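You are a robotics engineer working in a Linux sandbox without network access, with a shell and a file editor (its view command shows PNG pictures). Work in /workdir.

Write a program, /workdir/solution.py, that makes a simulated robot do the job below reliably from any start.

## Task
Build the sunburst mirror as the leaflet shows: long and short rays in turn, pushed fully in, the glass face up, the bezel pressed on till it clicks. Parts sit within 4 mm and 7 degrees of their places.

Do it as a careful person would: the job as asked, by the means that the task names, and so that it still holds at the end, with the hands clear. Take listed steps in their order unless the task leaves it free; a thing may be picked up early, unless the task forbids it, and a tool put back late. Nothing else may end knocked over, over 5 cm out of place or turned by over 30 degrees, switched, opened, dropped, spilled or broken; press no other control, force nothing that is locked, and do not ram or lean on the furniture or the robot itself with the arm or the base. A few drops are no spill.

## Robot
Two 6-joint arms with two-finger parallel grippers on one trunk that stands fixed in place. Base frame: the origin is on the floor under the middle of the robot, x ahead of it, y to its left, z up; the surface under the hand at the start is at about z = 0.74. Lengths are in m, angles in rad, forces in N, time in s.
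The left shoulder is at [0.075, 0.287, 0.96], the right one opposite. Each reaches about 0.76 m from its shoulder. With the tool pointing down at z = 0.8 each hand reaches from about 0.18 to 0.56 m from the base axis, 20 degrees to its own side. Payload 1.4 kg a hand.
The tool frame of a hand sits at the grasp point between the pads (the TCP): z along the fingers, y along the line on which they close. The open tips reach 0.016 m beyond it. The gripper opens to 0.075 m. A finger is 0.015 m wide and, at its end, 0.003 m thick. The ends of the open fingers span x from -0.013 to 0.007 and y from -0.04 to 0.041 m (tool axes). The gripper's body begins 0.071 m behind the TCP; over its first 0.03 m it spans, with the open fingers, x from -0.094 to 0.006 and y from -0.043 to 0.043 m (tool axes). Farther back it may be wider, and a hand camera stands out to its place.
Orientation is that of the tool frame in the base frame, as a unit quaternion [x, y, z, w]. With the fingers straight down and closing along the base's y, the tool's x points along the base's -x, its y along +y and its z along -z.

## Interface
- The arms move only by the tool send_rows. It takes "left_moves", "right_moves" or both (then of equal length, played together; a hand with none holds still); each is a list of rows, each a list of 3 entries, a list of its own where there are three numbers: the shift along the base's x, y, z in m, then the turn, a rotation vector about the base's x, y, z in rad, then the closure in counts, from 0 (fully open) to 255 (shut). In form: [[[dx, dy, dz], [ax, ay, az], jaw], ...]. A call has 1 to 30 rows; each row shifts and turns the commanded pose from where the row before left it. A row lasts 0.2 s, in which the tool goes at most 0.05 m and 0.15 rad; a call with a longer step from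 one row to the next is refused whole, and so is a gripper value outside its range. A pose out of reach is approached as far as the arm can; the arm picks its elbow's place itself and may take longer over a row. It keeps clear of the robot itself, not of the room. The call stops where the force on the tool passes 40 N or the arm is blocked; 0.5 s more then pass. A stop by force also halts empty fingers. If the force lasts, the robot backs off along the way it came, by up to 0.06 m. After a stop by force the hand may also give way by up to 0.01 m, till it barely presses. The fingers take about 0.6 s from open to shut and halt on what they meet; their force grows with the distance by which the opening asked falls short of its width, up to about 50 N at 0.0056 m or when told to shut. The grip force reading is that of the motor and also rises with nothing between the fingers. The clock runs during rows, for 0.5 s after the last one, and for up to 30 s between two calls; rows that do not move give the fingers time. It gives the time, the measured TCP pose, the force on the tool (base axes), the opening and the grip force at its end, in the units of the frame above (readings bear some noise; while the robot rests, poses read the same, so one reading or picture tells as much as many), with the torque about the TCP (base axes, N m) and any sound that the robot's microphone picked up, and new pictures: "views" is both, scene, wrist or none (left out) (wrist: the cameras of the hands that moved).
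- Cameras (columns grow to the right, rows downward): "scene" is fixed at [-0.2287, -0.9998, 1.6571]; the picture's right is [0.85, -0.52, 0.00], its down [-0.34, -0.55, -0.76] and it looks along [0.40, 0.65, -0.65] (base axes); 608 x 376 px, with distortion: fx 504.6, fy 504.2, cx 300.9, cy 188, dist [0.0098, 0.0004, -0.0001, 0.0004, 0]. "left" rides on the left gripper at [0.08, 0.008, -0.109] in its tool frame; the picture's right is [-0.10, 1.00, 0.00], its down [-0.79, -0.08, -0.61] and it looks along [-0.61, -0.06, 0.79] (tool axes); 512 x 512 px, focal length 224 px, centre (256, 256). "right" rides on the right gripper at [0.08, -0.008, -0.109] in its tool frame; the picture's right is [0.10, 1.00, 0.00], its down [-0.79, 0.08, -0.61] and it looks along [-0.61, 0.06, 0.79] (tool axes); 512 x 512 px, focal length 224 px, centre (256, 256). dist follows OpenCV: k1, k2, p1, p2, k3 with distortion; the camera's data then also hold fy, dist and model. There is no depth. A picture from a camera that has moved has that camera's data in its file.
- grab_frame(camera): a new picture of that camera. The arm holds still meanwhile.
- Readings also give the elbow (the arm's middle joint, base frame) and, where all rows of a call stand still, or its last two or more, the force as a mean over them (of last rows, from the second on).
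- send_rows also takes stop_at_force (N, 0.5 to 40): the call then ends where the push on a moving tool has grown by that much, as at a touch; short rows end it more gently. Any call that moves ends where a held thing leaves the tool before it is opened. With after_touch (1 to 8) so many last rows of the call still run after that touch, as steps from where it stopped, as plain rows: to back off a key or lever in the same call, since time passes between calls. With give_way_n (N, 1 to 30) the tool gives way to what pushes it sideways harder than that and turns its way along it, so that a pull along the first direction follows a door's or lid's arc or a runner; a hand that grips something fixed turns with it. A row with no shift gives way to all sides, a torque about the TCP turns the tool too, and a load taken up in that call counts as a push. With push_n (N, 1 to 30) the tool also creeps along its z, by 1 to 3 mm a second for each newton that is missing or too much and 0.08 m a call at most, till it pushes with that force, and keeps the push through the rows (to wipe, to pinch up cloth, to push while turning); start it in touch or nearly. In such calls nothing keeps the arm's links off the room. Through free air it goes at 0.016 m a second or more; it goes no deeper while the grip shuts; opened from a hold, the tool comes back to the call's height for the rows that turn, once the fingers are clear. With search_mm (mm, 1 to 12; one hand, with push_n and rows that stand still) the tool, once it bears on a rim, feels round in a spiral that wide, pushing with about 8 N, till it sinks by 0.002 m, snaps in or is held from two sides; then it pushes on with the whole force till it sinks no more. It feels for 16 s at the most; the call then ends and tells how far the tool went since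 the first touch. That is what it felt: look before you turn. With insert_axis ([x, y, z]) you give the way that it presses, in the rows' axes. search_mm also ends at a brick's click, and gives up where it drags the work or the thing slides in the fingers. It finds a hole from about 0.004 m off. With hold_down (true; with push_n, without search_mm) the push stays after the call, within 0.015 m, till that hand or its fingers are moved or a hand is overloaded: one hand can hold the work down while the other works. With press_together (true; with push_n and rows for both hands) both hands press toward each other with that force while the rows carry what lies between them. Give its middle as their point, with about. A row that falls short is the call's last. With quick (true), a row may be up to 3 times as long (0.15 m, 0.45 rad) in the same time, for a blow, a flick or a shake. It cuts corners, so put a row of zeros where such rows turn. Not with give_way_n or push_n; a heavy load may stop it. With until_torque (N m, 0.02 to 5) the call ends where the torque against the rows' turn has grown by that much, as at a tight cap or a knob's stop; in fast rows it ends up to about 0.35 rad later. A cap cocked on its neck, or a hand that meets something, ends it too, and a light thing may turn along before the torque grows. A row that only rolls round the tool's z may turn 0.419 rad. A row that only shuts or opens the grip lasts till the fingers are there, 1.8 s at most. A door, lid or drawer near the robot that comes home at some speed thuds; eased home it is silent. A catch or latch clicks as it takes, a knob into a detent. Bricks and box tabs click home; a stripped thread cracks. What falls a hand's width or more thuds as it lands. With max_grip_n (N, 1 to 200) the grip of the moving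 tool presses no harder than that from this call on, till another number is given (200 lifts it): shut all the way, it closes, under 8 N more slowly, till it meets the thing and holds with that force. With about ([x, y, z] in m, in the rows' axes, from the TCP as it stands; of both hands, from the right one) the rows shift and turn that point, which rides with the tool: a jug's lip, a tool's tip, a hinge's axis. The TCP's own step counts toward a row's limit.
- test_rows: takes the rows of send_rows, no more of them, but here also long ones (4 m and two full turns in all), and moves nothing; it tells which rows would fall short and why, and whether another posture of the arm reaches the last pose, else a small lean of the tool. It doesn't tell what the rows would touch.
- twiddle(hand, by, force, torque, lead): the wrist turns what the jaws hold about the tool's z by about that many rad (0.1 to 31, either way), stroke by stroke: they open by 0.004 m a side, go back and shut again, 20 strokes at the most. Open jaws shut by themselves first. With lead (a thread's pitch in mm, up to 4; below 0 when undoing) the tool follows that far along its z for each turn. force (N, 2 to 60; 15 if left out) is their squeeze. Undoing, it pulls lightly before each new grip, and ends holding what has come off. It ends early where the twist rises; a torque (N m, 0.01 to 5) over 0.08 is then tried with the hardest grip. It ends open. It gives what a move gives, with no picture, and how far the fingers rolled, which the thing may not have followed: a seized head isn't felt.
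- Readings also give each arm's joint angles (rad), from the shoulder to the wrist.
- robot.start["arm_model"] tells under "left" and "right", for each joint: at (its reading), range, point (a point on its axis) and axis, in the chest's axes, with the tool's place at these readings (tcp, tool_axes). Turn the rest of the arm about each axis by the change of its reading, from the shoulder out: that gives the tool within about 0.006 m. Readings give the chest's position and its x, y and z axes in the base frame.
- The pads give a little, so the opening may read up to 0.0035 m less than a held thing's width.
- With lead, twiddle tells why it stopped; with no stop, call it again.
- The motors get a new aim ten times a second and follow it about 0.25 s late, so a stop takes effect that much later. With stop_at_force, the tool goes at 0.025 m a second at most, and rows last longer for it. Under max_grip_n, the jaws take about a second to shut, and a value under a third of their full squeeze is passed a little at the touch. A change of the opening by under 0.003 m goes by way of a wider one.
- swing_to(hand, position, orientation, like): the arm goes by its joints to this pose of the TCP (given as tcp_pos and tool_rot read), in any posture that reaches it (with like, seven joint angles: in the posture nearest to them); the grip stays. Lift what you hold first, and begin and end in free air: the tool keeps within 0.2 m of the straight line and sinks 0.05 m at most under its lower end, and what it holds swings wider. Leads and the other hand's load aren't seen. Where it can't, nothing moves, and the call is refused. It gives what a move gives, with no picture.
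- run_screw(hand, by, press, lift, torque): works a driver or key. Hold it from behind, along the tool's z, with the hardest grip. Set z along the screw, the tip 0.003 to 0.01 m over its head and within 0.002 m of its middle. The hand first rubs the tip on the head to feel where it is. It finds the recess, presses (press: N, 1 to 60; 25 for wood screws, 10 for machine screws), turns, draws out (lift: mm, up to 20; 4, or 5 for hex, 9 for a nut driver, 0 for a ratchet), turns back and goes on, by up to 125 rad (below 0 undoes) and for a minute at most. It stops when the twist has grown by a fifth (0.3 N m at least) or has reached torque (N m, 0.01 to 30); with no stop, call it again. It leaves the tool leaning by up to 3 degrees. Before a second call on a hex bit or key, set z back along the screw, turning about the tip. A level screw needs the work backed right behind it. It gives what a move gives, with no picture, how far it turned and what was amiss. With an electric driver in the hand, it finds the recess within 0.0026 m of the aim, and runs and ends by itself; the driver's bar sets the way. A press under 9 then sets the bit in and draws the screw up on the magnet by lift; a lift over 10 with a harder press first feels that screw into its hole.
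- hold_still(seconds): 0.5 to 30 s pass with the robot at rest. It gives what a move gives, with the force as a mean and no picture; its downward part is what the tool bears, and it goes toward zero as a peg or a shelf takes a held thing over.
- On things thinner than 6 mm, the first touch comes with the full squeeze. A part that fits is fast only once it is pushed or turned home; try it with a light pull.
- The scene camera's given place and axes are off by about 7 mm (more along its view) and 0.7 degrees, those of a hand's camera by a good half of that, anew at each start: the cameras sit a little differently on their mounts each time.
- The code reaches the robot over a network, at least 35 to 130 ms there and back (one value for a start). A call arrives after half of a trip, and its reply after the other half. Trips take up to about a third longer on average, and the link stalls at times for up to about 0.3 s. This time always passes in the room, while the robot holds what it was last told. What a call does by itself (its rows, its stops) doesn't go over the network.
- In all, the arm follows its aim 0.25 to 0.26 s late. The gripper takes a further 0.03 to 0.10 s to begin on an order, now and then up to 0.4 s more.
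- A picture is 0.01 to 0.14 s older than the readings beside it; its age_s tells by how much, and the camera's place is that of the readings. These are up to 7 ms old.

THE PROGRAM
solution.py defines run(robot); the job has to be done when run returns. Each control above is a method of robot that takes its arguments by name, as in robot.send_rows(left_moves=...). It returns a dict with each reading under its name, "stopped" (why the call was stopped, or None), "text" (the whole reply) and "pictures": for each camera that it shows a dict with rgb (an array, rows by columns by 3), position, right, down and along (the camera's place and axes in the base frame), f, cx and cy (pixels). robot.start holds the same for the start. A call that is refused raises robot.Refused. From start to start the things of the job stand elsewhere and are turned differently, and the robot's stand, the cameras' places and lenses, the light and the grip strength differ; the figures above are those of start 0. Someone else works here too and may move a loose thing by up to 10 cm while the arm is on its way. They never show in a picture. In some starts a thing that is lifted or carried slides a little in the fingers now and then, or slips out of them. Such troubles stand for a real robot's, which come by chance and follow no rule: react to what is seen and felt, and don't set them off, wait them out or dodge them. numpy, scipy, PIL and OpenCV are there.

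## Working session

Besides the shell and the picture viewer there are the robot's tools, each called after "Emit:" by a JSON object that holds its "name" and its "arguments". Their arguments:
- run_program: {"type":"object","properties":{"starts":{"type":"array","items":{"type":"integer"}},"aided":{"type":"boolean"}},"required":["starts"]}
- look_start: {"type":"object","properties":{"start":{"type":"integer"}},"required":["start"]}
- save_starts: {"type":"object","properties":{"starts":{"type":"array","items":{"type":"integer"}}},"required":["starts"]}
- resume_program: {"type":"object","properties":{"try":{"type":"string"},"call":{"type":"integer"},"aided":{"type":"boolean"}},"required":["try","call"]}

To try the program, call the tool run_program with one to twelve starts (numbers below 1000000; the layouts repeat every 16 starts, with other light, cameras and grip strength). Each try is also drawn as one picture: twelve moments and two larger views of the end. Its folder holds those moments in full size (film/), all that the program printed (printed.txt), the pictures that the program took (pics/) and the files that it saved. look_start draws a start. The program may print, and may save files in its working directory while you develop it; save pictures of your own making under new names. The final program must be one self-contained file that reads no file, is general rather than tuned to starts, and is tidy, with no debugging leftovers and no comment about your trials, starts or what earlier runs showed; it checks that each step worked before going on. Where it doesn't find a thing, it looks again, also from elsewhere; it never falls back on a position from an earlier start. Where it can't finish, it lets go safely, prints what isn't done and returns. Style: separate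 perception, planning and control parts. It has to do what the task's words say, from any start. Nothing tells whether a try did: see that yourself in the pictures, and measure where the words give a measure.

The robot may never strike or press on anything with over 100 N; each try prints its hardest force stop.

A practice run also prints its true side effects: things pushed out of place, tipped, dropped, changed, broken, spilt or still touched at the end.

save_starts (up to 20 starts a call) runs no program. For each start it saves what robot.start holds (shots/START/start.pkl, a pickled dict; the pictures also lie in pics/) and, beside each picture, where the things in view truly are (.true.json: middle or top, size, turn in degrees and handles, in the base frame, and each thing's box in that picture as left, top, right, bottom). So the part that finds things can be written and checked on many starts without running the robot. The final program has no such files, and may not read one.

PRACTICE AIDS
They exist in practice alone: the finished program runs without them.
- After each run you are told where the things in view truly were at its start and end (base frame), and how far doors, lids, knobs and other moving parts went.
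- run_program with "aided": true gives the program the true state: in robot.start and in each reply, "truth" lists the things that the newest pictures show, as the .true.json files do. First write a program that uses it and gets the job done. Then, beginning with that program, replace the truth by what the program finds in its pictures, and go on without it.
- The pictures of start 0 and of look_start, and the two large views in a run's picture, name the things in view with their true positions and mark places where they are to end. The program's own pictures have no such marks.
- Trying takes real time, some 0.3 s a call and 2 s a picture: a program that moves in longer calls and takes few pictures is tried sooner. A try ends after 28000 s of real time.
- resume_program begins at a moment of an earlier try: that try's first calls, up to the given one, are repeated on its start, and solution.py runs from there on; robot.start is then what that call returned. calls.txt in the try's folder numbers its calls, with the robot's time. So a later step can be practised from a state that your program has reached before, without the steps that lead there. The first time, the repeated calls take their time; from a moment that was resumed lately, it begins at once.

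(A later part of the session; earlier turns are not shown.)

```bash
cd /workdir; cat src/p3_control.py; cat dev/wrap.py dev/mk.py
```

```text
# ======================================================================================
# Control
# ======================================================================================

class Friction:
    """How far each motor's aim has to lead its joint: a bias that drifts, plus the drag against
    the way it moves. A Kalman filter follows both from where the joints come to rest."""

    SCATTER = np.array([0.001, 0.003, 0.003, 0.005, 0.003, 0.003])
    DRIFT = np.diag([0.0006, 0.0001]) ** 2

    def __init__(self):
        self.terms = np.array([[0, -0.0045, -0.004, 0, 0, 0], [0.01, 0.018, 0.014, 0.0105, 0.014, 0.014]]).T
        self.doubts = np.tile(np.diag([0.004, 0.003]) ** 2, (6, 1, 1))

    def lead(self, angles, direction):
        load = np.array([0, 0.014 * np.sin(angles[1]), 0, 0, 0, 0])
        return self.terms[:, 0] + direction * (self.terms[:, 1] + load)

    def learn(self, miss, direction, telling):
        self.doubts += self.DRIFT
        for joint in np.flatnonzero(telling):
            seen = np.array([1, direction[joint]])
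            gain = self.doubts[joint] @ seen / (seen @ self.doubts[joint] @ seen + self.SCATTER[joint] ** 2)
            self.terms[joint] += gain * np.clip(miss[joint], -0.008, 0.008)
            self.doubts[joint] -= np.outer(gain, seen @ self.doubts[joint])


class Arm:
    """Drives the soft, sticky joints of one arm, and works its gripper and its camera."""

    WRIST_LAG = np.array([0, 0, 0, 0.09, 0.09, 0.09]) / ROW_SECONDS
    STIFFNESS = np.array([80.0, 80.0, 80.0, 10.0, 10.0, 10.0])
    PLAY = np.array([0.006, 0.002, 0, 0.003, 0.004, 0.004])
    LEAST_STEP, LONG_STEP, GREATEST_LEAD = 0.002, 0.015, 0.06

    def __init__(self, robot, side):
        self.robot, self.side, self.sign = robot, side, SIDES[side]
        self.chain, self.friction = Chain(robot.start, side), Friction()
        self.aim = self.angles = self.chain.zero
        self.opening, self.heard = FULL_OPENING, ""
        self.offset = np.zeros(6)  # from where the joints put the hand to where the last picture did
        self.held, self.in_hand = None, None
        picture = robot.start["pictures"][side]
        axes = Rotation.from_matrix(np.transpose([picture["right"], picture["down"], picture["along"]]))
        self.mount, self.tint = inverse(self.chain.hand) @ pose(picture["position"], axes.as_rotvec()), None
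        self._read(robot.start)

    @property
    def hand(self):
        return twisted(self.chain.forward(self.angles), self.offset)

    def _read(self, reply):
        self.reply = reply
        motors = np.array(reply[self.side + "_joint angles"])[Chain.JOINTS]
        self.angles = np.clip(self.angles, motors - self.PLAY / 2, motors + self.PLAY / 2)
        self.width = reply[self.side + "_grip_width"]
        self.heard += str(reply.get("heard", ""))
        if self.held:
            self.held.pose = self.hand @ self.in_hand

    def _tool(self, angles):
        return self.chain.nominal(angles)[0] @ inverse(HAND_IN_TOOL)

    def _send(self, aims, **options):
        """Sends the motors through these aims, one row each unless a step is too long."""
        jaw = float(np.clip(255 * (1 - self.opening / FULL_OPENING), 0, 255))
        rows = []
        for aim in np.clip(aims, self.chain.low + 0.04, self.chain.high - 0.04):
            step = twist_between(self._tool(self.aim), self._tool(aim))
            count = int(max(length(step[:3]) / 0.049, length(step[3:]) / 0.148)) + 1
            rows += [[(step[:3] / count).tolist(), (step[3:] / count).tolist(), jaw]] * count
            self.aim = aim
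        for first in range(0, len(rows), 30):
            reply = self.robot.send_rows(**{self.side + "_moves": rows[first:first + 30]}, **options)
            self._read(reply)
            if reply["stopped"] or any("out of reach" in key for key in reply):
                arrived = first + 30 >= len(rows) and np.abs(self.aim - self.angles).max() < self.GREATEST_LEAD
                self._rest_here()
                if reply["stopped"] or not arrived:
                    raise Failure(f"the {self.side} arm stopped: {reply['stopped'] or 'out of reach'}")
        return reply

    def _rest_here(self):
        """A stop leaves the aim unknown; this sets it to where the arm is."""
        self.aim = np.clip(self.angles, self.chain.low + 0.05, self.chain.high - 0.05)
        self.friction = Friction()
        tool = self._tool(self.aim)
        with suppress(self.robot.Refused):
            self._read(self.robot.swing_to(hand=self.side, position=tool[:3, 3].tolist(),
                                           orientation=Rotation.from_matrix(tool[:3, :3]).as_quat().tolist(),
                                           like=self.reply[self.side + "_joint angles"]))

    def follow(self, path, force=(0, 0, 0), free=False):
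        """Moves through joint goals, one per row, pushing with this force (N) at the fingertips.
        Only moves that end in free air teach the friction."""
        aims, direction, turned_at = [], np.zeros(6), self.angles
        for goal, coming in zip([self.angles, *path], [*path, path[-1]]):
            turned_at = np.where(direction * (coming - goal) < 0, goal, turned_at)
            direction = np.clip(direction + (coming - goal) / self.LEAST_STEP, -1, 1)
            pushing = self.chain.jacobian(goal)[:3].T @ force / self.STIFFNESS
            aims.append(goal + self.WRIST_LAG * (coming - goal) + self.friction.lead(goal, direction) + pushing)
        self.angles = turned_at
        self._send(aims + aims[-1:] * 2)
        miss = path[-1] - self.angles
        telling = ((path[-1] - turned_at) * direction > self.LONG_STEP) | (miss * np.trunc(direction) > 0.003)
        self.friction.learn(miss, direction, free & telling)

    def move(self, *hands, speed=0.16, pivot=WRIST_IN_HAND, force=(0, 0, 0), free=True, roughly=False):
        """Takes the hand along straight lines through these poses, with a short halt at each.
        Roughly, it makes do with the nearest poses in reach."""
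        path = [self.angles]
        corners = transform(self.in_hand, np.concatenate(self.held.solids)) if self.held else np.zeros((1, 3))
        for hand in hands:
            goal = twisted(hand, -self.offset)
            leg = straight_path(self.chain, path[-1], self.chain.nearest(goal) if roughly else goal, speed, pivot, corners)
            path += [*leg, leg[-1]]
        self.follow(path[1:], force, free)

    def trim(self, held, goal, tolerance):
        """Brings a frame that rides on the hand within a tolerance, in the goal's axes, of that goal.
        Returns whether that took a move."""
        weights = np.kron(np.eye(2), goal[:3, :3].T) / np.array(tolerance)[:, None]
        for moves in range(3):
            miss = weights @ twist_between(self.hand @ held, goal)
            motion = weights @ motion_of(self.chain.jacobian(self.angles), self.hand, held)
            step = trimming_step(motion, miss, Friction.SCATTER)
            if np.abs(miss).max() < 1 or not step.any():
                return moves > 0
            self.follow([self.angles + step / 2, self.angles + step], free=True)
        return True

    def feel(self, held, places):
        """Leads a point that rides on the hand through nearby places by the three joints that stick least."""
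        motion = motion_of(self.chain.jacobian(self.angles), self.hand, held)[:3] * (1, 0, 0, 0, 1, 1)
        self.follow(self.angles + (places - (self.hand @ held)[:3, 3]) @ np.linalg.pinv(motion).T)

    def set_jaws(self, opening):
        self.opening = min(opening, FULL_OPENING)
        self._send([self.aim] * 2)

    def picture(self):
        return self._send([self.aim], views="wrist")["pictures"][self.side]

    def view(self):
        picture = self.picture()
        return View(picture, self.hand, self.mount, self.tint, self.width)

    def adopt(self, hand):
        """Takes the hand to be at this pose, whatever the joints say."""
        self.offset = twist_between(self.chain.forward(self.angles), hand)
        self._read(self.reply)


# ---------------------------------------------------------------- development logging
import pickle as _pk, io as _io, traceback as _tb, time as _time, zlib as _z, base64 as _b64
_KIND={'mirror hub':'hub','long gold ray':'long','short teal ray':'short','round mirror':'mirror','gold bezel':'bezel'}
class _D: real=[0,0]; n=0; t=0; truth=[]; depth=0; lines=[]; snaps=[]; B=None; last=None; hub=None; big={}; widths={}
def _log(*a): _D.lines.append('%4d %5.0f '%(_D.n,_D.t)+' '*_D.depth+' '.join(str(x) for x in a))
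def _mm(v,d=1): return '['+' '.join('%.*f'%(d,x*1000) for x in np.ravel(v))+']'
class _Proxy:
    def __init__(s,r): s.r=r; s.start=r.start; s.Refused=r.Refused
    def __getattr__(s,k):
        def call(**kw):
            if _D.n>_LIMIT: raise RuntimeError('call limit')
            t0=_time.time(); r=getattr(s.r,k)(**kw); _D.real[bool(r.get('pictures'))]+=_time.time()-t0; _D.n+=1; _D.t=r.get('time_s',_D.t)
            if r.get('pictures'): _D.truth=r.get('truth') or []
            if r.get('heard'): _log('HEARD',r['heard'])
            if r.get('stopped'): _log('STOPPED',r['stopped'])
            return r
        return call
class _P(_pk.Pickler):
    deep=False
    def persistent_id(s,o):
        if isinstance(o,type) and globals().get(o.__name__) is o and o.__module__==Part.__module__: return 'C'+o.__name__
        if isinstance(o,_Proxy): return 'robot'
        if isinstance(o,View) or (isinstance(o,dict) and 'scene' in o and 'left' in o): return 'none'
        if not s.deep and isinstance(o,(FreeSpace,Grain)): _D.big[type(o).__name__]=o; return 'B'+type(o).__name__
def _dumps(o,deep=False):
    b=_io.BytesIO();p=_P(b,4);p.deep=deep;p.dump(o);return b.getvalue()
def _loads(b,robot=None,big=None):
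    u=_pk.Unpickler(_io.BytesIO(b))
    class U(_pk.Unpickler):
        def persistent_load(s,k): return robot if k=='robot' else None if k=='none' else globals()[k[1:]] if k[0]=='C' else big[k[1:]]
    return U(_io.BytesIO(b)).load()
def _show(a):
    if isinstance(a,Part): return '%s@%s/%.0f'%(a.kind,_mm(a.xy,0),np.degrees(a.yaw))
    if isinstance(a,Move): return '%s c%.1f %s ->%s/%.0f'%(a.side,a.cost,_show(a.grasp),_mm(a.target[:2,3],0),np.degrees(yaw_of(a.target))) if a.side else 'none'
    if isinstance(a,np.ndarray) and a.shape==(4,4): return _mm(a[:3,3],0)+str(np.degrees(Rotation.from_matrix(a[:3,:3]).as_euler('ZXY')).round().astype(int))
    if isinstance(a,dict): return _mm(list(a.values()))
    if isinstance(a,float): return '%.3f'%a
    return getattr(a,'__name__',str(a))
def _trace(cls,*names):
    for name in names:
        def make(f,name):
            def g(self,*a,**k):
                if cls is Builder: _D.snaps.append((name,_D.n,_dumps(_D.B),None,None))
                _log(name,*map(_show,a)); _D.depth+=1
                try:
                    r=f(self,*a,**k)
                    if r is not None and name not in('search','carry_over'): _log('=',_show(r))
                    return r
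                except Failure as e:
                    if e is not _D.last: _log('FAILURE',e,'w=%.1f'%(_D.B.hands.arm.width*1000)); _D.last=e
                    raise
                finally: _D.depth-=1
            g.__name__=name
            return g
        if hasattr(cls,name): setattr(cls,name,make(getattr(cls,name),name))
def _true(p,gate=.04):
    c=[t for t in _D.truth if _KIND.get(t['name'])==p.kind and 'centre' in t and length(t['centre'][:2]-p.xy)<gate]
    return min(c,key=lambda t:length(t['centre'][:2]-p.xy)) if c else None
def _install():
    _trace(Builder,*[n for n in vars(Builder) if callable(getattr(Builder,n)) and n not in('__init__','persist','undone','build','park_one','clear_work_area','feeding_side')])
    _trace(Hands,*[n for n in vars(Hands) if callable(getattr(Hands,n)) and n[0]!='_' and n not in('use','rise','travel','look','find','release','grip','line_up','heard_click')])
    look,trim,picture=Hands.look,Arm.trim,Arm.picture
    def picture2(self):
        p=picture(self); keep=self.reply; self.reply={k:v for k,v in keep.items() if k not in('pictures','text','truth')}
        for a in _D.B.hands.arms.values(): a.reply={k:v for k,v in a.reply.items() if k not in('pictures','text','truth')}
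        _D.snaps.append(('look',_D.n,_dumps(_D.B),_D.truth,getattr(_D,'args',None))); return p
    def look2(self,*a,**k):
        _D.args=(a,k); ih=self.arm.in_hand; t=_time.process_time(); hub=self.scene.hub; before=hub.pose if hub else None
        seen=look(self,*a,**k); arm=self.arm; hub=self.scene.hub; o=arm.offset
        s='look %s z%.1f off(%.1f %.1f %.1f) w%.1f n%d'%(arm.side[0],(arm.hand[2,3]-TABLE_Z)*1e3,o[2]*1e3,*np.degrees(o[3:5]),arm.width*1e3,len([p for p in seen if p in self.scene.loose]))
        if self.scene.missing() or len(self.scene.parts())!=15: s+=' PARTS%d'%len(self.scene.parts())
        th=_true(hub,.2) if hub else None
        if hub in seen and before is not None:
            s+=' hubmove%s/%.1f'%(_mm(hub.xy-before[:2,3]),np.degrees(wrap(hub.yaw-yaw_of(before))))
            if th: s+=' err%s/%.1f'%(_mm(hub.xy-th['centre'][:2],0),np.degrees(wrap(hub.yaw-np.radians(th['yaw']),np.pi)))
        if arm.held:
            p=arm.held; tp=_true(p)
            s+=' sup%.2f slid%s'%(p.support,_mm((inverse(ih)@arm.in_hand)[:3,3]))
            if hub in seen and length(p.xy-hub.xy)<.16:
                if p.kind in BLADE:
                    n=int(round(wrap(np.arctan2(*(p.xy-hub.xy)[::-1])-hub.yaw)/SOCKET_STEP))%12
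                    rel=inverse(self.scene.socket(n))@p.pose; s+=' end%s%s'%(_mm(transform(rel,(-TENON,0,0))),_mm(np.degrees(Rotation.from_matrix(rel[:3,:3]).as_rotvec())/1e3))
                    if tp and th: s+=' gap%.1f/T%.1f'%(rel[0,3]*1e3,(length(np.subtract(tp['centre'],th['centre'])[:2])-HUB_RADIUS-(BLADE[p.kind]-TENON)/2)*1e3)
                else:
                    s+=' rel%s'%_mm(p.xy-hub.xy)
                    if tp and th: s+='/T%s'%_mm(np.subtract(tp['centre'],th['centre'])[:2],0)
            if tp: s+=' heldz%.1f/T%.0f tilt%.0f'%((p.centre[2]-TABLE_Z)*1e3,(tp['centre'][2]-TABLE_Z-(0 if p.kind in BLADE else tp['size'][2]/2))*1e3,tp['tilt'])
        _log(s); return seen
    def trim2(self,held,goal,tol):
        n=_D.n; r=trim(self,held,goal,tol); m=np.kron(np.eye(2),goal[:3,:3].T)@twist_between(self.hand@held,goal)
        _log('trim x%d'%(_D.n-n),_mm(m[:3]),_mm(np.degrees(m[3:])/1e3)); return r
    Hands.look,Arm.trim,Arm.picture=look2,trim2,picture2
    init=Builder.__init__
    def init2(self,robot):
        _D.B=self
        if _RESUME:
            n,b,big=_pk.loads(_z.decompress(_b64.b85decode(_RESUME))); _D.n=n
            self.__dict__.update(_loads(b,robot,_loads(big)).__dict__)
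            Builder.survey=Builder.study_hub=lambda s:None
        else: init(self,robot)
    Builder.__init__=init2
_run=run
def run(robot):
    _install()
    try: _run(_Proxy(robot))
    except Exception as e: print('limit' if 'call limit' in str(e) else _tb.format_exc()[-900:])
    finally:
        open('log.txt','w').write('\n'.join(_D.lines)+'\n'); _pk.dump((_D.snaps,_dumps(_D.big,True)),open('snaps.pkl','wb'))
        print('real',np.round(_D.real),'calls',_D.n,'failures',sum('FAILURE' in l for l in _D.lines))
_LIMIT=1500
_RESUME=None
"""python3 dev/mk.py [limit] [run call] -> solution.py with logging"""
import sys,glob,pickle,zlib,base64
s=''.join(open(f).read() for f in sorted(glob.glob('/workdir/src/p*.py')))+open('/workdir/dev/wrap.py').read()
if sys.argv[1:]: s+='_LIMIT=%s\n'%sys.argv[1]
if sys.argv[2:]:
    snaps,big=pickle.load(open('/workdir/runs/%s/snaps.pkl'%sys.argv[2],'rb'))
    n=int(sys.argv[3]);b=[x for x in snaps if x[1]==n and x[0]!='look'][0][2]
    s+='_RESUME=%r\n'%base64.b85encode(zlib.compress(pickle.dumps((n,b,big))))
open('/workdir/solution.py','w').write(s);compile(s,'s','exec')
```

```bash
cd /workdir; sed -n 1,400p src/p1_perception.py
```

```text
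# ======================================================================================
# Perception
# ======================================================================================

def _tapered(*sections):
    """A convex solid along x, from sections (x, half width, half height)."""
    return np.array([(x, a * y, b * z) for x, y, z in sections for a in (1, -1) for b in (1, -1)])


def _turned(*rings):
    """A convex solid about z, from rings (radius, z)."""
    return np.array([(*radius * heading(angle), z) for radius, z in rings for angle in np.arange(90) * np.pi / 45])


def _blade(kind):
    side, top = RAY_WIDTH / 2, RAY_THICKNESS / 2 - 0.0002
    return _tapered((0.0004, side, top), (0.55 * BLADE[kind], side, top), (BLADE[kind], 0.0012, top))


def finger_solids(opening):
    return [np.array([(x, sign * (opening / 2 + 0.0003 + y), z) for z, near, far, thickness in pair
                      for x in (near, far) for y in (0, thickness)])
            for sign in (1, -1) for pair in (FINGER[:2], FINGER[1:])]


TENON_SOLID = _tapered((0.0004, 0.005, 0.004), (0.002 - TENON, 0.005, 0.004), (-TENON, 0.003, 0.002))
SOLIDS = {
    "long": [_blade("long"), TENON_SOLID],
    "short": [_blade("short"), TENON_SOLID],
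    "hub": [_turned((HUB_RADIUS, 0), (HUB_RADIUS, HUB_TOP))],
    "mirror": [_turned((MIRROR_RADIUS, 0), (MIRROR_RADIUS, MIRROR_TOP))],
    "bezel": [_turned((BEZEL_RADIUS, 0), (BEZEL_RADIUS, 0.021), (BEZEL_BORE, BEZEL_TOP))],
}
ON_EDGE = {kind: [transform(pose((0, 0, (RAY_WIDTH - RAY_THICKNESS) / 2), (np.pi / 2, 0, 0)), solid) for solid in SOLIDS[kind]]
           for kind in BLADE}

# How far a fit may move a pose: shift along and turn about x, y and z.
FIXED = np.zeros(6)
SLIDING = np.array([0.1, 0.1, 0, 0, 0, 0.5])
SLIPPING = np.array([0.005, 0.002, 0.0005, 0.005, 0.02, 0.03])
BLUR_SPREAD = 0.3  # px by which a camera may show the thin rays fatter or leaner


@dataclass(eq=False)
class Part:
    kind: str
    pose: np.ndarray
    solids: list = None
    shown: float = 0.0  # share of its outline that was in plain view in the last fit
    support: float = 0.0  # share of that which lay on an edge of its colour

    def __post_init__(self):
        self.solids = self.solids or SOLIDS[self.kind]

    @classmethod
    def lying(cls, kind, middle, yaw=0.0):
        if kind in BLADE:
            return cls(kind, level_pose(middle - heading(yaw) * (BLADE[kind] - TENON) / 2, RAY_THICKNESS / 2, yaw))
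        return cls(kind, level_pose(middle, 0, yaw))

    @property
    def centre(self):
        return transform(self.pose, ((BLADE[self.kind] - TENON) / 2 if self.kind in BLADE else 0, 0, 0))

    @property
    def xy(self):
        return self.centre[:2]

    @property
    def yaw(self):
        return yaw_of(self.pose)

    @property
    def point(self):
        return transform(self.pose, (BLADE[self.kind], 0, 0))

    @property
    def propped(self):
        """Whether it lies on something else, and not flat on the table."""
        return self.centre[2] > Part.lying(self.kind, self.xy).centre[2] + 0.001

    def sits(self, support):
        """Whether the last fit had this support. Less will do for glass in full view, which may look much like the table."""
        return self.support > support * (0.7 if self.kind == "mirror" and self.shown > 0.9 else 1)

    def coincides(self, other):
        return self.kind == other.kind and length(self.xy - other.xy) < 0.022

    def footprint(self, poses=None):
        """Discs (x, y, height of the top, radius) that cover the part, here or at other poses."""
        poses = self.pose if poses is None else poses
        if self.kind in BLADE:
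            spine = np.linspace(0.005 - TENON, BLADE[self.kind] - 0.005, 10)
            tops, radius = np.array([(x, 0, RAY_THICKNESS / 2) for x in spine]), RAY_WIDTH / 2
        else:
            radius, _, top = self.solids[0].max(axis=0)
            tops = np.array([(0, 0, top)])
        discs = transform(poses, tops)
        return np.concatenate([discs, np.full(discs.shape[:-1] + (1,), radius)], axis=-1)


def sample(image, pixels):
    """Interpolated values of a picture at pixel positions."""
    grid = np.atleast_3d(pixels).astype(np.float32) if pixels.ndim == 3 else pixels[None].astype(np.float32)
    values = cv2.remap(image, grid, None, cv2.INTER_LINEAR, borderMode=cv2.BORDER_CONSTANT)
    return values if pixels.ndim == 3 else values[0]


def table_tint(pictures):
    """The colour of the table, which fills most of the bright half of these pictures."""
    pixels = np.concatenate([picture["rgb"][:230:3, ::3].reshape(-1, 3) for picture in pictures]) + 4.0
    bright = pixels[pixels[:, 1] > np.median(pixels[:, 1])]
    return np.median(bright / bright[:, 1:2], axis=0).astype(np.float32)


class View:
    """One picture of a hand's camera, sorted by colour. `mount` is the camera's pose in the hand."""

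    def __init__(self, picture, hand, mount, tint, opening):
        self.camera, self.mount, self.focal = hand @ mount, mount, picture["f"]
        self.middle = np.array([picture["cx"], picture["cy"]]) - 0.5
        self.rgb = (picture["rgb"].astype(np.float32) + 4) / tint
        self.open = np.zeros(self.rgb.shape[:2], np.float32)
        self.open[3:322, 3:-3] = 1
        self.open[self.silhouette(Part("fingers", hand, finger_solids(opening)), 3)] = 0
        self._sort_colours()

    def _sort_colours(self):
        smooth = cv2.GaussianBlur(self.rgb, (0, 0), 0.7)
        red, blue = np.log(smooth[..., 0] / smooth[..., 1]), np.log(smooth[..., 2] / smooth[..., 1])
        plain = (np.abs(red) < 0.06) & (np.abs(blue) < 0.07)
        exposure, brightest = np.percentile(smooth[..., 1][plain & (self.open > 0)], (75, 96))
        self.rgb /= exposure
        self.light = smooth[..., 1] / exposure
        glare = (self.light > min(1.05 * brightest / exposure, 1.22)) | ((self.light > 0.8) & (blue - red > 0.2))
        blaze = self.light > min(1.1 * brightest / exposure, 1.35)
        gold, teal = (ndimage.binary_dilation(ndimage.binary_dilation(paint, iterations=8, mask=glare), iterations=90, mask=blaze)
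                      for paint in ((blue < -0.22) & (red + blue < -0.18), (red < -0.24) & (blue < 0.4)))
        gold, teal = gold | (blaze & ~teal), teal | (blaze & ~gold)
        sheen = (red > 0.015) & (red + 0.6 * blue > 0.09) & (self.light > 0.33)
        grey = (red > -0.24) & (red < 0.15) & (blue < 0.6)
        self.masks = {
            "table": plain & (self.light > 0.4), "long": gold, "bezel": gold, "short": teal,
            "hub": ((red > 0.08) | sheen) & (self.light < 0.78) & ~gold,
            "mirror": ((blue - red > 0.09) | ((self.light < 0.3) & (red < 0.04)) | (self.light > 1.22)) & grey & ~gold,
            "fingers": self.rgb.mean(axis=2) < 0.45,
        }

    @property
    def hand(self):
        return self.camera @ inverse(self.mount)

    def project(self, points):
        local = (points - self.camera[:3, 3]) @ self.camera[:3, :3]
        return local[..., :2] / np.maximum(local[..., 2:], 0.01) * self.focal + self.middle

    def ground(self, pixels, height):
        """Where the lines of sight through these pixels are at a height above the table."""
        lines = np.c_[(pixels - self.middle) / self.focal, np.ones(len(pixels))] @ self.camera[:3, :3].T
        drop = TABLE_Z + height - self.camera[2, 3]
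        return self.camera[:2, 3] + lines[:, :2] * drop / np.minimum(lines[:, 2:], -0.01)

    def silhouette(self, part, margin=0):
        image = np.zeros(self.open.shape, np.uint8)
        for solid in part.solids:
            hull = cv2.convexHull(np.rint(self.project(transform(part.pose, solid))).astype(np.int32))
            cv2.fillConvexPoly(image, hull, 1)
            cv2.polylines(image, [hull], True, 1, 2 * margin + 1)
        return image > 0

    def outline(self, part):
        """Points along the part's outline, with the outward direction in the picture at each."""
        points, normals, hulls = [], [], []
        for solid in part.solids:
            corners = transform(part.pose, solid)
            corners = corners[cv2.convexHull(self.project(corners).astype(np.float32), returnPoints=False)[:, 0]]
            pixels = self.project(corners)
            sides = np.roll(pixels, -1, axis=0) - pixels
            outward = sides[:, ::-1] * (1, -1) / (length(sides)[:, None] + 1e-9)
            travelled = np.r_[0, np.cumsum(np.minimum(length(sides), 300))]
            places = np.interp(np.arange(0, travelled[-1], 2.0), travelled, np.arange(len(travelled)))
            index, share = places.astype(int), places[:, None] % 1
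            points.append(corners[index] * (1 - share) + np.roll(corners, -1, axis=0)[index] * share)
            normals.append(outward[index])
            hulls.append((outward, np.sum(outward * pixels, axis=1)))
        points, normals = np.concatenate(points), np.concatenate(normals)
        beyond = self.project(points) + 1.5 * normals
        free = np.all([(beyond @ outward.T - offsets).max(axis=1) > 0 for outward, offsets in hulls], axis=0)
        return points[free], normals[free]

    def edges(self, part, reach):
        """Outline points that have an edge of the part's colour within reach (px), their outward
        directions and the distances to those edges. Also rates how well the part sits."""
        points, normals = self.outline(part)
        part.shown = part.support = 0.0
        if not len(points):
            return points, normals, np.zeros(0)
        steps = np.arange(-reach - 4, reach + 4.1, 0.5)
        lines = self.project(points)[:, None] + normals[:, None] * steps[:, None]
        inside = sample(self.masks[part.kind].astype(np.float32), lines)
        fall = ndimage.correlate1d(inside, np.r_[np.ones(5), 0, -np.ones(5)] / 5, axis=1)
        best = np.argmax((fall - 0.2 * np.abs(steps) / reach)[:, 8:-8], axis=1)[:, None] + 8
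        change = length(np.gradient(sample(self.rgb, lines), axis=1)) ** 2
        near = best + np.arange(-3, 4)
        weights = np.take_along_axis(change, near, 1) + 1e-9
        offsets = np.sum(weights * steps[near], axis=1) / weights.sum(axis=1)
        clear = sample(self.open, lines) > 0.5
        shown = clear[:, len(steps) // 2]
        found = np.take_along_axis((fall > 0.65) & clear, best, 1)[:, 0] & shown
        part.shown = shown.mean()
        part.support = np.sum(found / (1 + (offsets / 1.5) ** 4)) / max(shown.sum(), 10)
        return points[found], normals[found], offsets[found]

    def fit(self, parts, spread=SLIDING, camera_spread=FIXED, reaches=(6, 3, 2)):
        """Moves the parts (in their own axes) and the camera (in base axes), within their
        spreads, until the outlines lie on the edges in the picture."""
        camera, starts = self.camera, [part.pose for part in parts]
        spreads = [spread * (1, 1, 1, 1, 1, part.kind in BLADE) for part in parts]
        scales = np.concatenate([camera_spread, *spreads, [BLUR_SPREAD]])
        total = np.zeros(len(scales))
        for reach in reaches:
            rows, offsets = [np.zeros((0, len(scales)))], [np.zeros(0)]
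            for number, part in enumerate(parts, 1):
                points, normals, offset = self.edges(part, reach)
                slope = np.stack([np.sum((self.project(points + 1e-5 * axis) - self.project(points)) * normals, axis=1)
                                  for axis in np.eye(3)], axis=1) / 1e-5
                row = np.zeros((len(points), len(scales)))
                row[:, :6] = -np.c_[slope, np.cross(points - self.camera[:3, 3], slope)]
                axes, lever = part.pose[:3, :3], points - part.pose[:3, 3]
                row[:, 6 * number:6 * number + 6] = np.c_[slope @ axes, np.cross(lever, slope) @ axes]
                row[:, -1] = part.kind in BLADE
                rows.append(row * scales)
                offsets.append(offset)
            rows, offsets = np.concatenate(rows), np.concatenate(offsets)
            step = np.zeros(len(scales))
            for tolerance in reach * np.array([1, 0.5, 0.25, 0.25]):
                weighted = rows.T / (1 + ((offsets - rows @ step) / tolerance) ** 2)
                step = np.linalg.solve(weighted @ rows + np.eye(len(scales)), weighted @ offsets - total)
            total += step
            twists = (total * scales)[:-1].reshape(-1, 6)
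            self.camera = twisted(camera, twists[0])
            for part, start, twist in zip(parts, starts, twists[1:]):
                part.pose = start @ pose(twist[:3], twist[3:])
        for part in parts:
            self.edges(part, 3)

    def on_table(self, part):
        """The share of the part's surroundings that shows bare table."""
        points, normals = self.outline(part)
        around = self.project(points) + 4 * normals
        shown = sample(self.open, around)
        return np.sum(shown * sample(self.masks["table"].astype(np.float32), around)) / max(shown.sum(), 1)

    def without(self, parts):
        """The same view with these parts blanked out."""
        view = copy(self)
        for part in parts:
            view.open = view.open * ~self.silhouette(part, 2)
        return view

    def lacks(self, part):
        """Whether the picture shows the whole place of a part, and nothing of its colour there."""
        place = self.silhouette(part, 6)
        return place.any() and self.open[place].min() > 0 and self.masks[part.kind][place].mean() < 0.03

    def bare(self, parts):
        """The one stretch of the picture that shows nothing but the table and these parts."""
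        calm = self.masks["table"] & (ndimage.gaussian_gradient_magnitude(np.log(self.light), 0.8) < 0.025)
        for part in parts:
            calm |= self.silhouette(part, 6)
        patches, _ = ndimage.label(ndimage.binary_opening(calm & (self.open > 0), iterations=2))
        largest = patches == np.argmax(np.bincount(patches.ravel(), minlength=2)[1:]) + 1
        return cv2.morphologyEx(largest.astype(np.float32), cv2.MORPH_CLOSE, np.ones((13, 13))) * self.open


def _blobs(view, kind):
    """The rim pixels of each patch of a part's colour."""
    mask = (view.masks[kind] & (view.open > 0)).astype(np.uint8)
    mask = cv2.morphologyEx(mask, cv2.MORPH_OPEN, np.ones((3, 3) if kind in BLADE else (5, 5)))
    contours, _ = cv2.findContours(mask, cv2.RETR_EXTERNAL, cv2.CHAIN_APPROX_NONE)
    return [contour[:, 0].astype(float) for contour in contours if len(contour) > 30]


def _ray_guesses(view, kind, rim):
    points = view.ground(rim, RAY_THICKNESS / 2)
    axes = np.linalg.eigh(np.cov(points.T))[1][:, ::-1]
    spans = points @ axes
    middle, size = axes @ (spans.max(axis=0) + spans.min(axis=0)) / 2, np.ptp(spans, axis=0)
    if not 0.7 < size[0] / (BLADE[kind] + TENON) < 1.6 or size[1] > 0.055:
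        return []
    yaw = np.arctan2(axes[1, 0], axes[0, 0])
    return [Part(kind, Part.lying(kind, middle, yaw + turn).pose, shapes[kind])
            for turn in (0, np.pi) for shapes in (SOLIDS, ON_EDGE)]


def _disc_guesses(view, kind, rim):
    radius, height = SOLIDS[kind][0][:, 0].max(), SOLIDS[kind][0][:, 2].mean()
    rim = rim[sample(cv2.erode(view.open, np.ones((5, 5))), rim) > 0.5]
    points = view.ground(rim, height)
    if len(points) < 30 or not 1.4 < np.ptp(points, axis=0).max() / radius < 3.4:
        return []
    middle = points.mean(axis=0)
    for _ in range(30):
        spokes = points - middle
        misses = length(spokes) - radius
        middle = middle + np.average(spokes * (misses / length(spokes))[:, None], 0, 1 / (1 + (misses / 0.01) ** 2))
    return [Part.lying(kind, middle)]


def _well_rounded(view, disc):
    """Whether enough of a disc's rim shows to tell where it is."""
    spokes = view.edges(disc, 3)[0][:, :2] - disc.xy
    spokes /= length(spokes)[:, None]
    return len(spokes) > 20 and np.linalg.eigvalsh(spokes.T @ spokes)[0] > 0.09 * len(spokes)


def find_parts(view, least_support=0.75, kinds=tuple(SOLIDS)):
    """The parts that lie on the table in plain view, near enough to be measured."""
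    found, eye = [], view.camera[:3, 3]
    for kind in kinds:
        for rim in _blobs(view, kind):
            guesses = (_ray_guesses if kind in BLADE else _disc_guesses)(view, kind, rim)
            if not guesses or length(guesses[0].centre - eye) > np.clip(2.4 * (eye[2] - TABLE_Z), 0.26, 0.52):
                continue
            height = guesses[0].centre[2] - TABLE_Z
            for guess in guesses:
                view.fit([guess], SLIDING + (0, 0, 0.002, 0, 0, 0), reaches=(8, 4, 2) if kind in BLADE else (16, 8, 4, 2))
            part = max(guesses, key=lambda guess: guess.support + 0.2 * (guess.solids is SOLIDS[kind]))
            if part.sits(least_support) and part.shown > (0.9 if kind in BLADE else 0.5) and view.on_table(part) > 0.45:
                part.pose = Part.lying(kind, view.ground(view.project(part.centre[None]), height)[0], part.yaw).pose
                found.append(part)
    return found


def _fullest_place(view, kind, space):
    """The place over the table, and the yaw, at which a part would cover the most of its colour; and how much."""
    window, grid = (np.stack(np.mgrid[-size:size + 1, -size:size + 1], axis=-1) * 0.002 for size in (27, 120))
    grid = np.dstack([grid + view.camera[:2, 3], np.full(grid.shape[:2], TABLE_Z + 0.018)])
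    paint = sample(np.where(view.masks[kind], view.open, -view.open), view.project(grid))
    paint[space.clearance(grid[..., :2]) < 0] = -1
    places = []
    for yaw in np.arange(24 if kind in BLADE else 1) * np.pi / 24:
        discs = Part.lying(kind, np.zeros(2), yaw).footprint()
        spokes = length(window[..., None, :] - discs[:, :2]).min(axis=-1)
        stencil = (spokes < discs[0, 3]) & (spokes >= BEZEL_BORE * (kind == "bezel"))
        cover = cv2.filter2D(paint, -1, stencil / stencil.sum())
        places.append((grid.reshape(-1, 3)[cover.argmax()], yaw, cover.max()))
    return max(places, key=lambda place: place[2])


def find_tangled(view, kind, space):
    """A part that touches or lies on others, in a view in which those of its own colour are blanked out."""
    place, yaw, cover = _fullest_place(view, kind, space)
    guesses = []
    for turn, lift in product((0, np.pi) if kind in BLADE else [0], (0, 0.008, 0.02) if cover > 0.3 else []):
        height = Part.lying(kind, place[:2]).centre[2] + lift - TABLE_Z
        guess = Part(kind, raised(Part.lying(kind, view.ground(view.project(place[None]), height)[0], yaw + turn).pose, lift))
        freedom = np.array([0, 0, 0.004, 0.08, 0.04 if kind in BLADE else 0.08, 0]) * (lift > 0)
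        view.fit([guess], SLIDING + freedom, reaches=(16, 10, 6, 3, 2))
        if guess.shown > 0.4 and guess.support > 0.6 and guess.pose[2, 2] > 0.6 and -0.004 < guess.pose[2, 3] - TABLE_Z < 0.05:
            guesses.append(guess)
    found = sorted(guesses, key=lambda guess: 0.1 * guess.propped - guess.support)[:1]
    for part in found:
        if not part.propped:
            part.pose = Part.lying(kind, part.xy, part.yaw).pose
        elif kind in BLADE:
            part.pose = part.pose @ pose(turn=(-np.arctan2(part.pose[2, 1], part.pose[2, 2]), 0, 0))
    return found


def levelling(height, tilt):
    """The spread for a camera whose height and tilt are to be found from what lies on the table."""
    return np.array([0, 0, height, tilt, tilt, 0])


def level_roughly(view):
    """Levels the view of an arm whose errors are not yet known, and returns the parts in it."""
    view.fit(find_parts(view, 0.4), SLIDING, levelling(0.02, 0.06), (8, 6, 4, 2))
    found = find_parts(view)
    view.fit(found, SLIDING, levelling(0.01, 0.03))
    return found


def find_mount(pictures, mount, tint):
    """The camera's true pose in the hand, from the outline of the open fingers."""
    even = [picture["rgb"] * (150 / np.percentile(picture["rgb"][:230], 75)) for picture in pictures]
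    view = View(dict(pictures[0], rgb=np.max(even, axis=0)), np.eye(4), mount, tint, FULL_OPENING)
    view.open[:] = 0
    view.open[200:335] = 1
    fingers = Part("fingers", np.eye(4), finger_solids(FULL_OPENING))
    view.fit([fingers], FIXED, np.repeat([0.008, 0.008], 3), reaches=(24, 16, 10, 6, 3, 2, 2))
    if fingers.support < 0.5:
        raise Failure("a camera does not show its fingers")
    return view.camera


HUB_ANGLES = np.arange(720) * np.pi / 360
```

```bash
cd /workdir; sed -n 400,744p src/p1_perception.py
```

```text
def _round_the_hub(view, hub, radii, heights):
    """The pixels of circles about the hub's axis."""
    circles = [np.c_[radius * heading(HUB_ANGLES).T, np.full(len(HUB_ANGLES), z)] for radius, z in np.broadcast(radii, heights)]
    return view.project(transform(hub.pose, circles))


def _peak(scores):
    """The angle and height of the highest of these scores, one for each step of HUB_ANGLES."""
    best = np.argmax(scores)
    before, at, after = scores.take([best - 1, best, best + 1], mode="wrap")
    return (best + 0.5 * (before - after) / min(before - 2 * at + after, -1e-9)) * HUB_ANGLES[1], at


def socket_turn(view, hub):
    """How far the dark sockets in the hub's side are turned from its pose, and how plain they are."""
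    eye = transform(inverse(hub.pose), view.camera[:3, 3])
    facing = (eye[:2] @ heading(HUB_ANGLES) - HUB_RADIUS) / length(eye)
    pixels = _round_the_hub(view, hub, HUB_RADIUS, SOCKET_Z + np.array([-0.002, 0, 0.002]))
    shade = np.log(sample(view.light, pixels).mean(axis=0) + 0.03)
    wood = sample(view.open, pixels).min(axis=0) * (facing > 0.2) * (shade < -0.6)
    rise = ndimage.gaussian_filter1d(shade, 1.5, order=1, mode="wrap") * ndimage.minimum_filter1d(wood, 9, mode="wrap")
    half = round(SOCKET_WIDTH / 2 / HUB_RADIUS / HUB_ANGLES[1])
    both_walls = np.sqrt(np.maximum(np.roll(rise, -half), 0) * np.maximum(-np.roll(rise, half), 0))
    turn, plainness = _peak((both_walls * facing).reshape(SOCKETS, -1).sum(axis=0))
    return wrap(turn, SOCKET_STEP), plainness


class Grain:
    """The stripes of the wood on the hub's top. They tell its turn where no socket shows."""

    RADII = np.r_[0.012:0.025:0.002, 0.039:0.0615:0.001]

    def __init__(self):
        self.stripes = np.zeros((len(self.RADII), len(HUB_ANGLES)))
        self.seen = np.zeros_like(self.stripes)

    @staticmethod
    def _tones(view, pixels):
        return np.log(np.maximum(sample(view.rgb, pixels) @ (1, 0, -0.5), 0.02))

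    def _read(self, view, hub):
        pixels = _round_the_hub(view, hub, self.RADII, HUB_TOP)
        tones = self._tones(view, pixels)
        woods = sample(view.masks["hub"] * view.open, pixels)
        stripes, seen = [], []
        for radius, tone, wood in zip(self.RADII, tones, woods):
            width = 0.002 / radius / HUB_ANGLES[1]
            seen.append(ndimage.gaussian_filter1d(wood, 1.5 * width, mode="wrap") > 0.97)
            stripes.append(np.clip(width * ndimage.gaussian_filter1d(tone, width, order=1, mode="wrap"), -0.15, 0.15))
        return np.array(stripes) * seen, np.array(seen, float)

    @staticmethod
    def axis(view, hub):
        """The direction of the stripes, from the hub's x."""
        grid = np.stack(np.mgrid[-0.06:0.06:0.001, -0.06:0.06:0.001], axis=-1)
        pixels = view.project(transform(hub.pose, np.dstack([grid, np.full(grid.shape[:2], HUB_TOP)])))
        wood = ndimage.binary_erosion((sample(view.masks["hub"] * view.open, pixels) > 0.9) & (length(grid) < 0.06), iterations=3)
        along, across = (ndimage.gaussian_filter(Grain._tones(view, pixels), 1.5, order) for order in ((1, 0), (0, 1)))
        slopes = (along + 1j * across)[wood & (np.abs(length(grid) - 0.032) > 0.008)]
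        return np.angle(-np.sum(slopes ** 2 / (np.abs(slopes) + 1e-9))) / 2

    def learn(self, view, hub):
        stripes, seen = self._read(view, hub)
        self.stripes += stripes
        self.seen += seen

    def turn(self, view, hub):
        """How far the grain is turned from the hub's pose, and how well it matches there.
        The stripes look much alike, so a large turn has to match all the better."""
        def matched(now, known):
            return np.fft.irfft(np.sum(np.fft.rfft(now) * np.fft.rfft(known).conj(), axis=0))

        stripes, seen = self._read(view, hub)
        known = self.stripes / np.maximum(self.seen, 1)
        strength = (matched(stripes ** 2, self.seen > 0) + 0.3) * (matched(seen, known ** 2) + 0.3)
        turn, likeness = _peak(matched(stripes, known) / np.sqrt(strength) - np.clip(np.abs(wrap(HUB_ANGLES)) - 0.1, 0, 0.25))
        return wrap(turn), likeness


def calibrate(shots):
    """Finds the errors of the arms with which all pictures agree on where the parts lie.
    Each shot is (chain, joint angles, levelled view, parts found in it)."""
    chains = list({id(chain): chain for chain, *_ in shots}.values())
    shots = [shot for shot in shots if shot[3]]
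    parts = [part for *_, found in shots for part in found]
    in_camera = [transform(inverse(view.camera), [part.centre for part in found]) for *_, view, found in shots]
    alike = np.triu([[a.kind == b.kind and abs(wrap(a.yaw - b.yaw, np.pi)) < 0.35 for a in parts] for b in parts], 1)
    doubt = 0.001 + 0.02 * length(np.concatenate(in_camera)) ** 2
    scatter = np.array([0.003, 0.002, 0.002, 0.004, 0.004, 0.002])
    split = len(chains) * len(Chain.ERROR_SPREAD)

    def places(values):
        for chain, errors in zip(chains, values[:split].reshape(len(chains), -1)):
            chain.errors = errors * Chain.ERROR_SPREAD
        spots, stretches = [], []
        for (chain, angles, view, found), points, slack in zip(shots, in_camera, values[split:].reshape(-1, 6)):
            camera = chain.forward(angles + slack * scatter) @ view.mount
            lines = points @ camera[:3, :3].T
            stretch = ([part.centre[2] for part in found] - camera[2, 3]) / np.minimum(lines[:, 2], -0.02)
            spots.append(camera[:2, 3] + lines[:, :2] * stretch[:, None])
            stretches.append(stretch - 1)
        return np.concatenate(spots), np.concatenate(stretches)

    def misfit(values):
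        spots, stretches = places(values)
        gaps = (spots[first] - spots[second]) / np.hypot(doubt[first], doubt[second])[:, None]
        return np.r_[np.arcsinh(gaps.ravel()), np.arcsinh(stretches / 0.015), values]

    values, spots = np.zeros(split + 6 * len(shots)), np.array([part.xy for part in parts])
    for gate in (0.05, 0.025, 0.015):
        first, second = np.nonzero(alike & (length(spots[:, None] - spots) < gate))
        values = least_squares(misfit, values, max_nfev=15).x
        spots = places(values)[0]
    for part, spot in zip(parts, spots):
        part.pose = pose((*(spot - part.xy), 0)) @ part.pose
    for (chain, angles, view, _), slack in zip(shots, values[split:].reshape(-1, 6)):
        view.camera = chain.forward(angles + slack * scatter) @ view.mount


class FreeSpace:
    """A map of where the table was seen to be free: at its surface, and up to OVERHEAD above it."""

    CELL, OVERHEAD = 0.005, 0.055
    LEAFLET_LEAN, LEAFLET_DEPTH = 0.4, 0.12

    def __init__(self):
        self.cells = np.stack(np.mgrid[0:0.9:self.CELL, -0.85:0.85:self.CELL], axis=-1)
        self.free = np.zeros((2,) + self.cells.shape[:2], bool)
        self.front = self.back = self.distances = None

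    def add(self, view, parts):
        bare = view.bare(parts)
        near = length(self.cells - view.camera[:2, 3]) < 1.8 * (view.camera[2, 3] - TABLE_Z)
        for free, height in zip(self.free, (0, self.OVERHEAD)):
            points = np.dstack([self.cells, np.full(near.shape, TABLE_Z + height)])
            free |= near & (sample(bare, view.project(points)) > 0.5)
        self.front = self.cells[np.argmax(self.free[0].sum(axis=1) > 20), 0, 0]
        farthest = (self.free[0] * self.cells[..., 0]).max(axis=0)
        self.back = np.percentile(farthest[np.abs(self.cells[0, :, 1]) < 0.5], 35)
        off_table = self.cells[..., 0] < self.front + 0.06
        surface, overhead = (ndimage.binary_closing(free | off_table, iterations=2) | off_table for free in self.free)
        self.distances = [self.CELL * (ndimage.distance_transform_edt(free) - ndimage.distance_transform_edt(~free))
                          for free in (surface, surface & overhead)]

    def clearance(self, xy, overhead=False):
        """The distance from each place to the nearest thing that is no part of the job."""
        index = np.moveaxis((xy - self.cells[0, 0]) / self.CELL, -1, 0)
        return ndimage.map_coordinates(self.distances[overhead], index, order=1, mode="nearest")

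    def before_wall(self, points):
        """How far each point stays before the wall and the leaflets that lean on it."""
        return self.back + np.minimum(self.LEAFLET_LEAN * (points[..., 2] - TABLE_Z), self.LEAFLET_DEPTH) - points[..., 0]


def socket_in_hub(number):
    return pose(turn=(0, 0, number * SOCKET_STEP)) @ pose((HUB_RADIUS, 0, SOCKET_Z))


def ray_kind(socket):
    return "short" if socket % 2 else "long"


class Scene:
    """What is known of the parts: the hub, what is fitted to it, and what still lies loose.
    A fitted part is filed under its place: the number of a socket, "mirror" or "bezel"."""

    COUNTS = {"hub": 1, "long": 6, "short": 6, "mirror": 1, "bezel": 1}
    DROOP = 0.03  # rad by which a ray hangs in its socket

    def __init__(self):
        self.hub, self.grain, self.space = None, Grain(), FreeSpace()
        self.loose, self.fitted, self.hub_lost = [], {}, False

    def assembly(self):
        return [self.hub, *self.fitted.values()] if self.hub else []

    def parts(self):
        return self.loose + self.assembly()

    def lack_of(self, kind):
        return max(self.COUNTS[kind] - sum(part.kind == kind for part in self.parts()), 0)

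    def missing(self):
        return self.hub_lost + sum(map(self.lack_of, self.COUNTS))

    def socket(self, number):
        return self.hub.pose @ socket_in_hub(number)

    def gap(self, ray, number):
        """How far a ray's shoulder stands off a socket."""
        return (inverse(self.socket(number)) @ ray.pose)[0, 3]

    def rays(self):
        """The numbers of the sockets that are filled."""
        return [number for number in range(SOCKETS) if number in self.fitted]

    def _seated(self, number, gap):
        """A ray as it hangs in a socket, where only its blade shows."""
        kind = ray_kind(number)
        return Part(kind, self.socket(number) @ pose((gap, 0, 0), (0, self.DROOP, 0)), SOLIDS[kind][:1])

    def attach(self, part, place):
        self.loose = [other for other in self.loose if other is not part]
        if part.kind in BLADE:
            self.fitted[place] = self._seated(place, max(self.gap(part, place), 0))
        else:
            self.fitted[place] = Part(part.kind, level_pose(self.hub.xy, HUB_TOP, part.yaw))

    def detach(self, part):
        if part not in self.loose:
            self.fitted = {place: other for place, other in self.fitted.items() if other is not part}
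            self.loose.append(part)

    def place_hub(self, new):
        change = new @ inverse(self.hub.pose)
        for part in self.fitted.values():
            part.pose = change @ part.pose
        self.hub.pose = new

    def note(self, found, close):
        """Enters a part that was seen. Only a close look overrules what is known."""
        known = list(filter(found.coincides, self.loose if found.propped else self.parts()))
        if known:
            part = min(known, key=lambda part: length(part.xy - found.xy))
            if close and part in self.loose:
                part.pose = found.pose @ pose(turn=(0, 0, (part.yaw - found.yaw) * (part.kind not in BLADE)))
                part.solids = found.solids
            return part
        if found.kind == "hub":
            self.hub = self.hub or found
        elif self._may_be_loose(found):
            self.loose.append(found)
        return found

    def _may_be_loose(self, found):
        """Whether a part that is seen can be other than one that is fitted. One too many has to be seen clearly."""
        if not self.lack_of(found.kind) and (found.support < 0.7 or all(part.kind != found.kind for part in self.loose)):
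            return False
        discs = found.footprint()
        return found.propped or not self.fitted or np.min(length(discs[:, :2] - self.hub.xy) - discs[:, 3]) > HUB_RADIUS - 0.011

    def doubt(self, part):
        """Counts a part as missing until it is seen again."""
        self.hub_lost |= part in self.assembly()[:1]
        self.loose = [other for other in self.loose if other is not part]

    def _hub_guesses(self, view):
        """Where the hub may be: where its rays say, near its last place, or anywhere in the picture."""
        if len(self.rays()) > 3:
            moved = view.without([self.hub])
            moved.fit([copy(self.fitted[number]) for number in self.rays()], FIXED, SLIDING / 10, (24, 12, 6, 3))
            yield Part("hub", view.camera @ inverse(moved.camera) @ self.hub.pose)
        for guess in [self.hub] + [guess for rim in _blobs(view, "hub") for guess in _disc_guesses(view, "hub", rim)]:
            hub = Part.lying("hub", guess.xy, self.hub.yaw)
            view.fit([hub], SLIDING, reaches=(24, 12, 6))
            yield hub

    def _follow_hub(self, view, camera_spread):
        """Brings the hub's pose up to date. Returns whether the picture shows it."""
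        for hub in self._hub_guesses(view):
            if length(hub.centre - view.camera[:3, 3]) > 0.42:
                continue
            change = hub.pose @ inverse(self.hub.pose)
            clear = view.without(Part(part.kind, change @ part.pose, part.solids) for part in self.fitted.values())
            clear.fit([hub], SLIDING, camera_spread)
            if hub.support > 0.4 and _well_rounded(clear, hub):
                turn, likeness = self.grain.turn(clear, hub)
                stayed = length(hub.xy - self.hub.xy) < 0.015
                if likeness > 0.5 or (hub.support > 0.5 if stayed else hub.support > 0.8 and hub.shown > 0.5):
                    trust = 3 * np.clip((likeness - 0.45) / 0.3, 0, 1.3) ** 2
                    self.place_hub(hub.pose @ pose(turn=(0, 0, turn * (trust > 0))))
                    clear.open = view.open
                    turns = self._turns_of_rays(clear.without([hub]))
                    self.place_hub(self.hub.pose @ pose(turn=(0, 0, sum(turns) / (len(turns) + trust + 0.1))))
                    return True
        return False

    def _turns_of_rays(self, view):
        """How far the hub is turned from its pose, by each fitted ray that shows large and clear."""
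        turns = []
        for number in self.rays():
            socket = self.socket(number)
            ray = self._seated(number, self.gap(self.fitted[number], number))
            view.fit([ray], np.array([0.001, 0.005, 0.0003, 0, 0.005, 0.03]), reaches=(12, 6, 3, 2))
            turn = transform(inverse(socket) @ ray.pose, (-TENON / 2, 0, 0))[1] / (HUB_RADIUS - TENON / 2)
            if len(view.edges(ray, 3)[0]) > 60 and ray.support > 0.6 and abs(turn) < 0.12:
                turns.append(turn)
        return turns

    def _follow_loose(self, view, found, held):
        """Finds again the known parts that are near but touch or hide behind something."""
        followed = []
        for part in self.loose:
            if part is held or part.propped or length(part.centre - view.camera[:3, 3]) > 0.26 or any(map(part.coincides, found)):
                continue
            guess = copy(part)
            clear = view.without(other for other in self.parts() if other is not part and length(other.xy - part.xy) < 0.12)
            clear.fit([guess], SLIDING, reaches=(12, 6, 3, 2))
            if guess.shown > 0.5 and guess.sits(0.75) and length(guess.xy - part.xy) < 0.012:
                followed.append(guess)
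        return followed

    def observe(self, view, camera_spread, held=None):
        """Levels the view, brings the parts that it shows up to date and returns them."""
        clear = view.without([held] if held else [])
        seen = self.assembly() if self.hub and self._follow_hub(clear, camera_spread) else []
        clear = clear.without(self.fitted.values())
        found = find_parts(clear, 0.55, [kind for kind in SOLIDS if kind != "hub" or not self.hub])
        hubs = [Part("hub", self.hub.pose)] if seen else []
        clear.fit(found + hubs, SLIDING, camera_spread)
        view.camera = clear.camera
        for hub in hubs:
            self.place_hub(hub.pose)
            self.hub_lost = False
        found = [part for part in found if part.sits(0.7)]
        found += self._follow_loose(clear, found, held)
        seen += [self.note(part, length(part.centre - view.camera[:3, 3]) < 0.3) for part in found]
        self.loose = [part for part in self.loose if part in seen or not clear.lacks(part)]
        return seen + ([] if held else self._observe_tangled(view))

    def _observe_tangled(self, view):
        """Looks among the other parts for those that are missing or known to be propped up."""
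        seen = []
        for kind in ("long", "short", "mirror", "bezel"):
            propped = [part for part in self.loose if part.kind == kind and part.propped]
            if propped or self.lack_of(kind):
                alike = [part for part in self.parts() if view.masks[part.kind] is view.masks[kind] and part not in propped]
                seen += [self.note(part, close=True) for part in find_tangled(view.without(alike), kind, self.space)]
        return seen

    def measure_rays(self, view):
        """The gaps of the fitted rays that are in plain view, by socket. Sockets seen to be empty are freed."""
        gaps, view = {}, view.without(part for part in self.assembly() if part.kind not in BLADE)
        for number in self.rays():
            guesses = [self._seated(number, gap) for gap in (0, 0.008, 0.016)]
            for guess in guesses:
                view.fit([guess], np.array([0.01, 0.0003, 0, 0, 0, 0.03]))
            ray = max(guesses, key=lambda guess: guess.support)
            if ray.shown > 0.6 and ray.support > 0.6 and sample(view.open, view.project(ray.point[None]))[0] > 0.9:
                self.fitted[number].pose, gaps[number] = ray.pose, self.gap(ray, number)
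            elif view.lacks(self._seated(number, 0.025)):
                del self.fitted[number]
        return gaps
```

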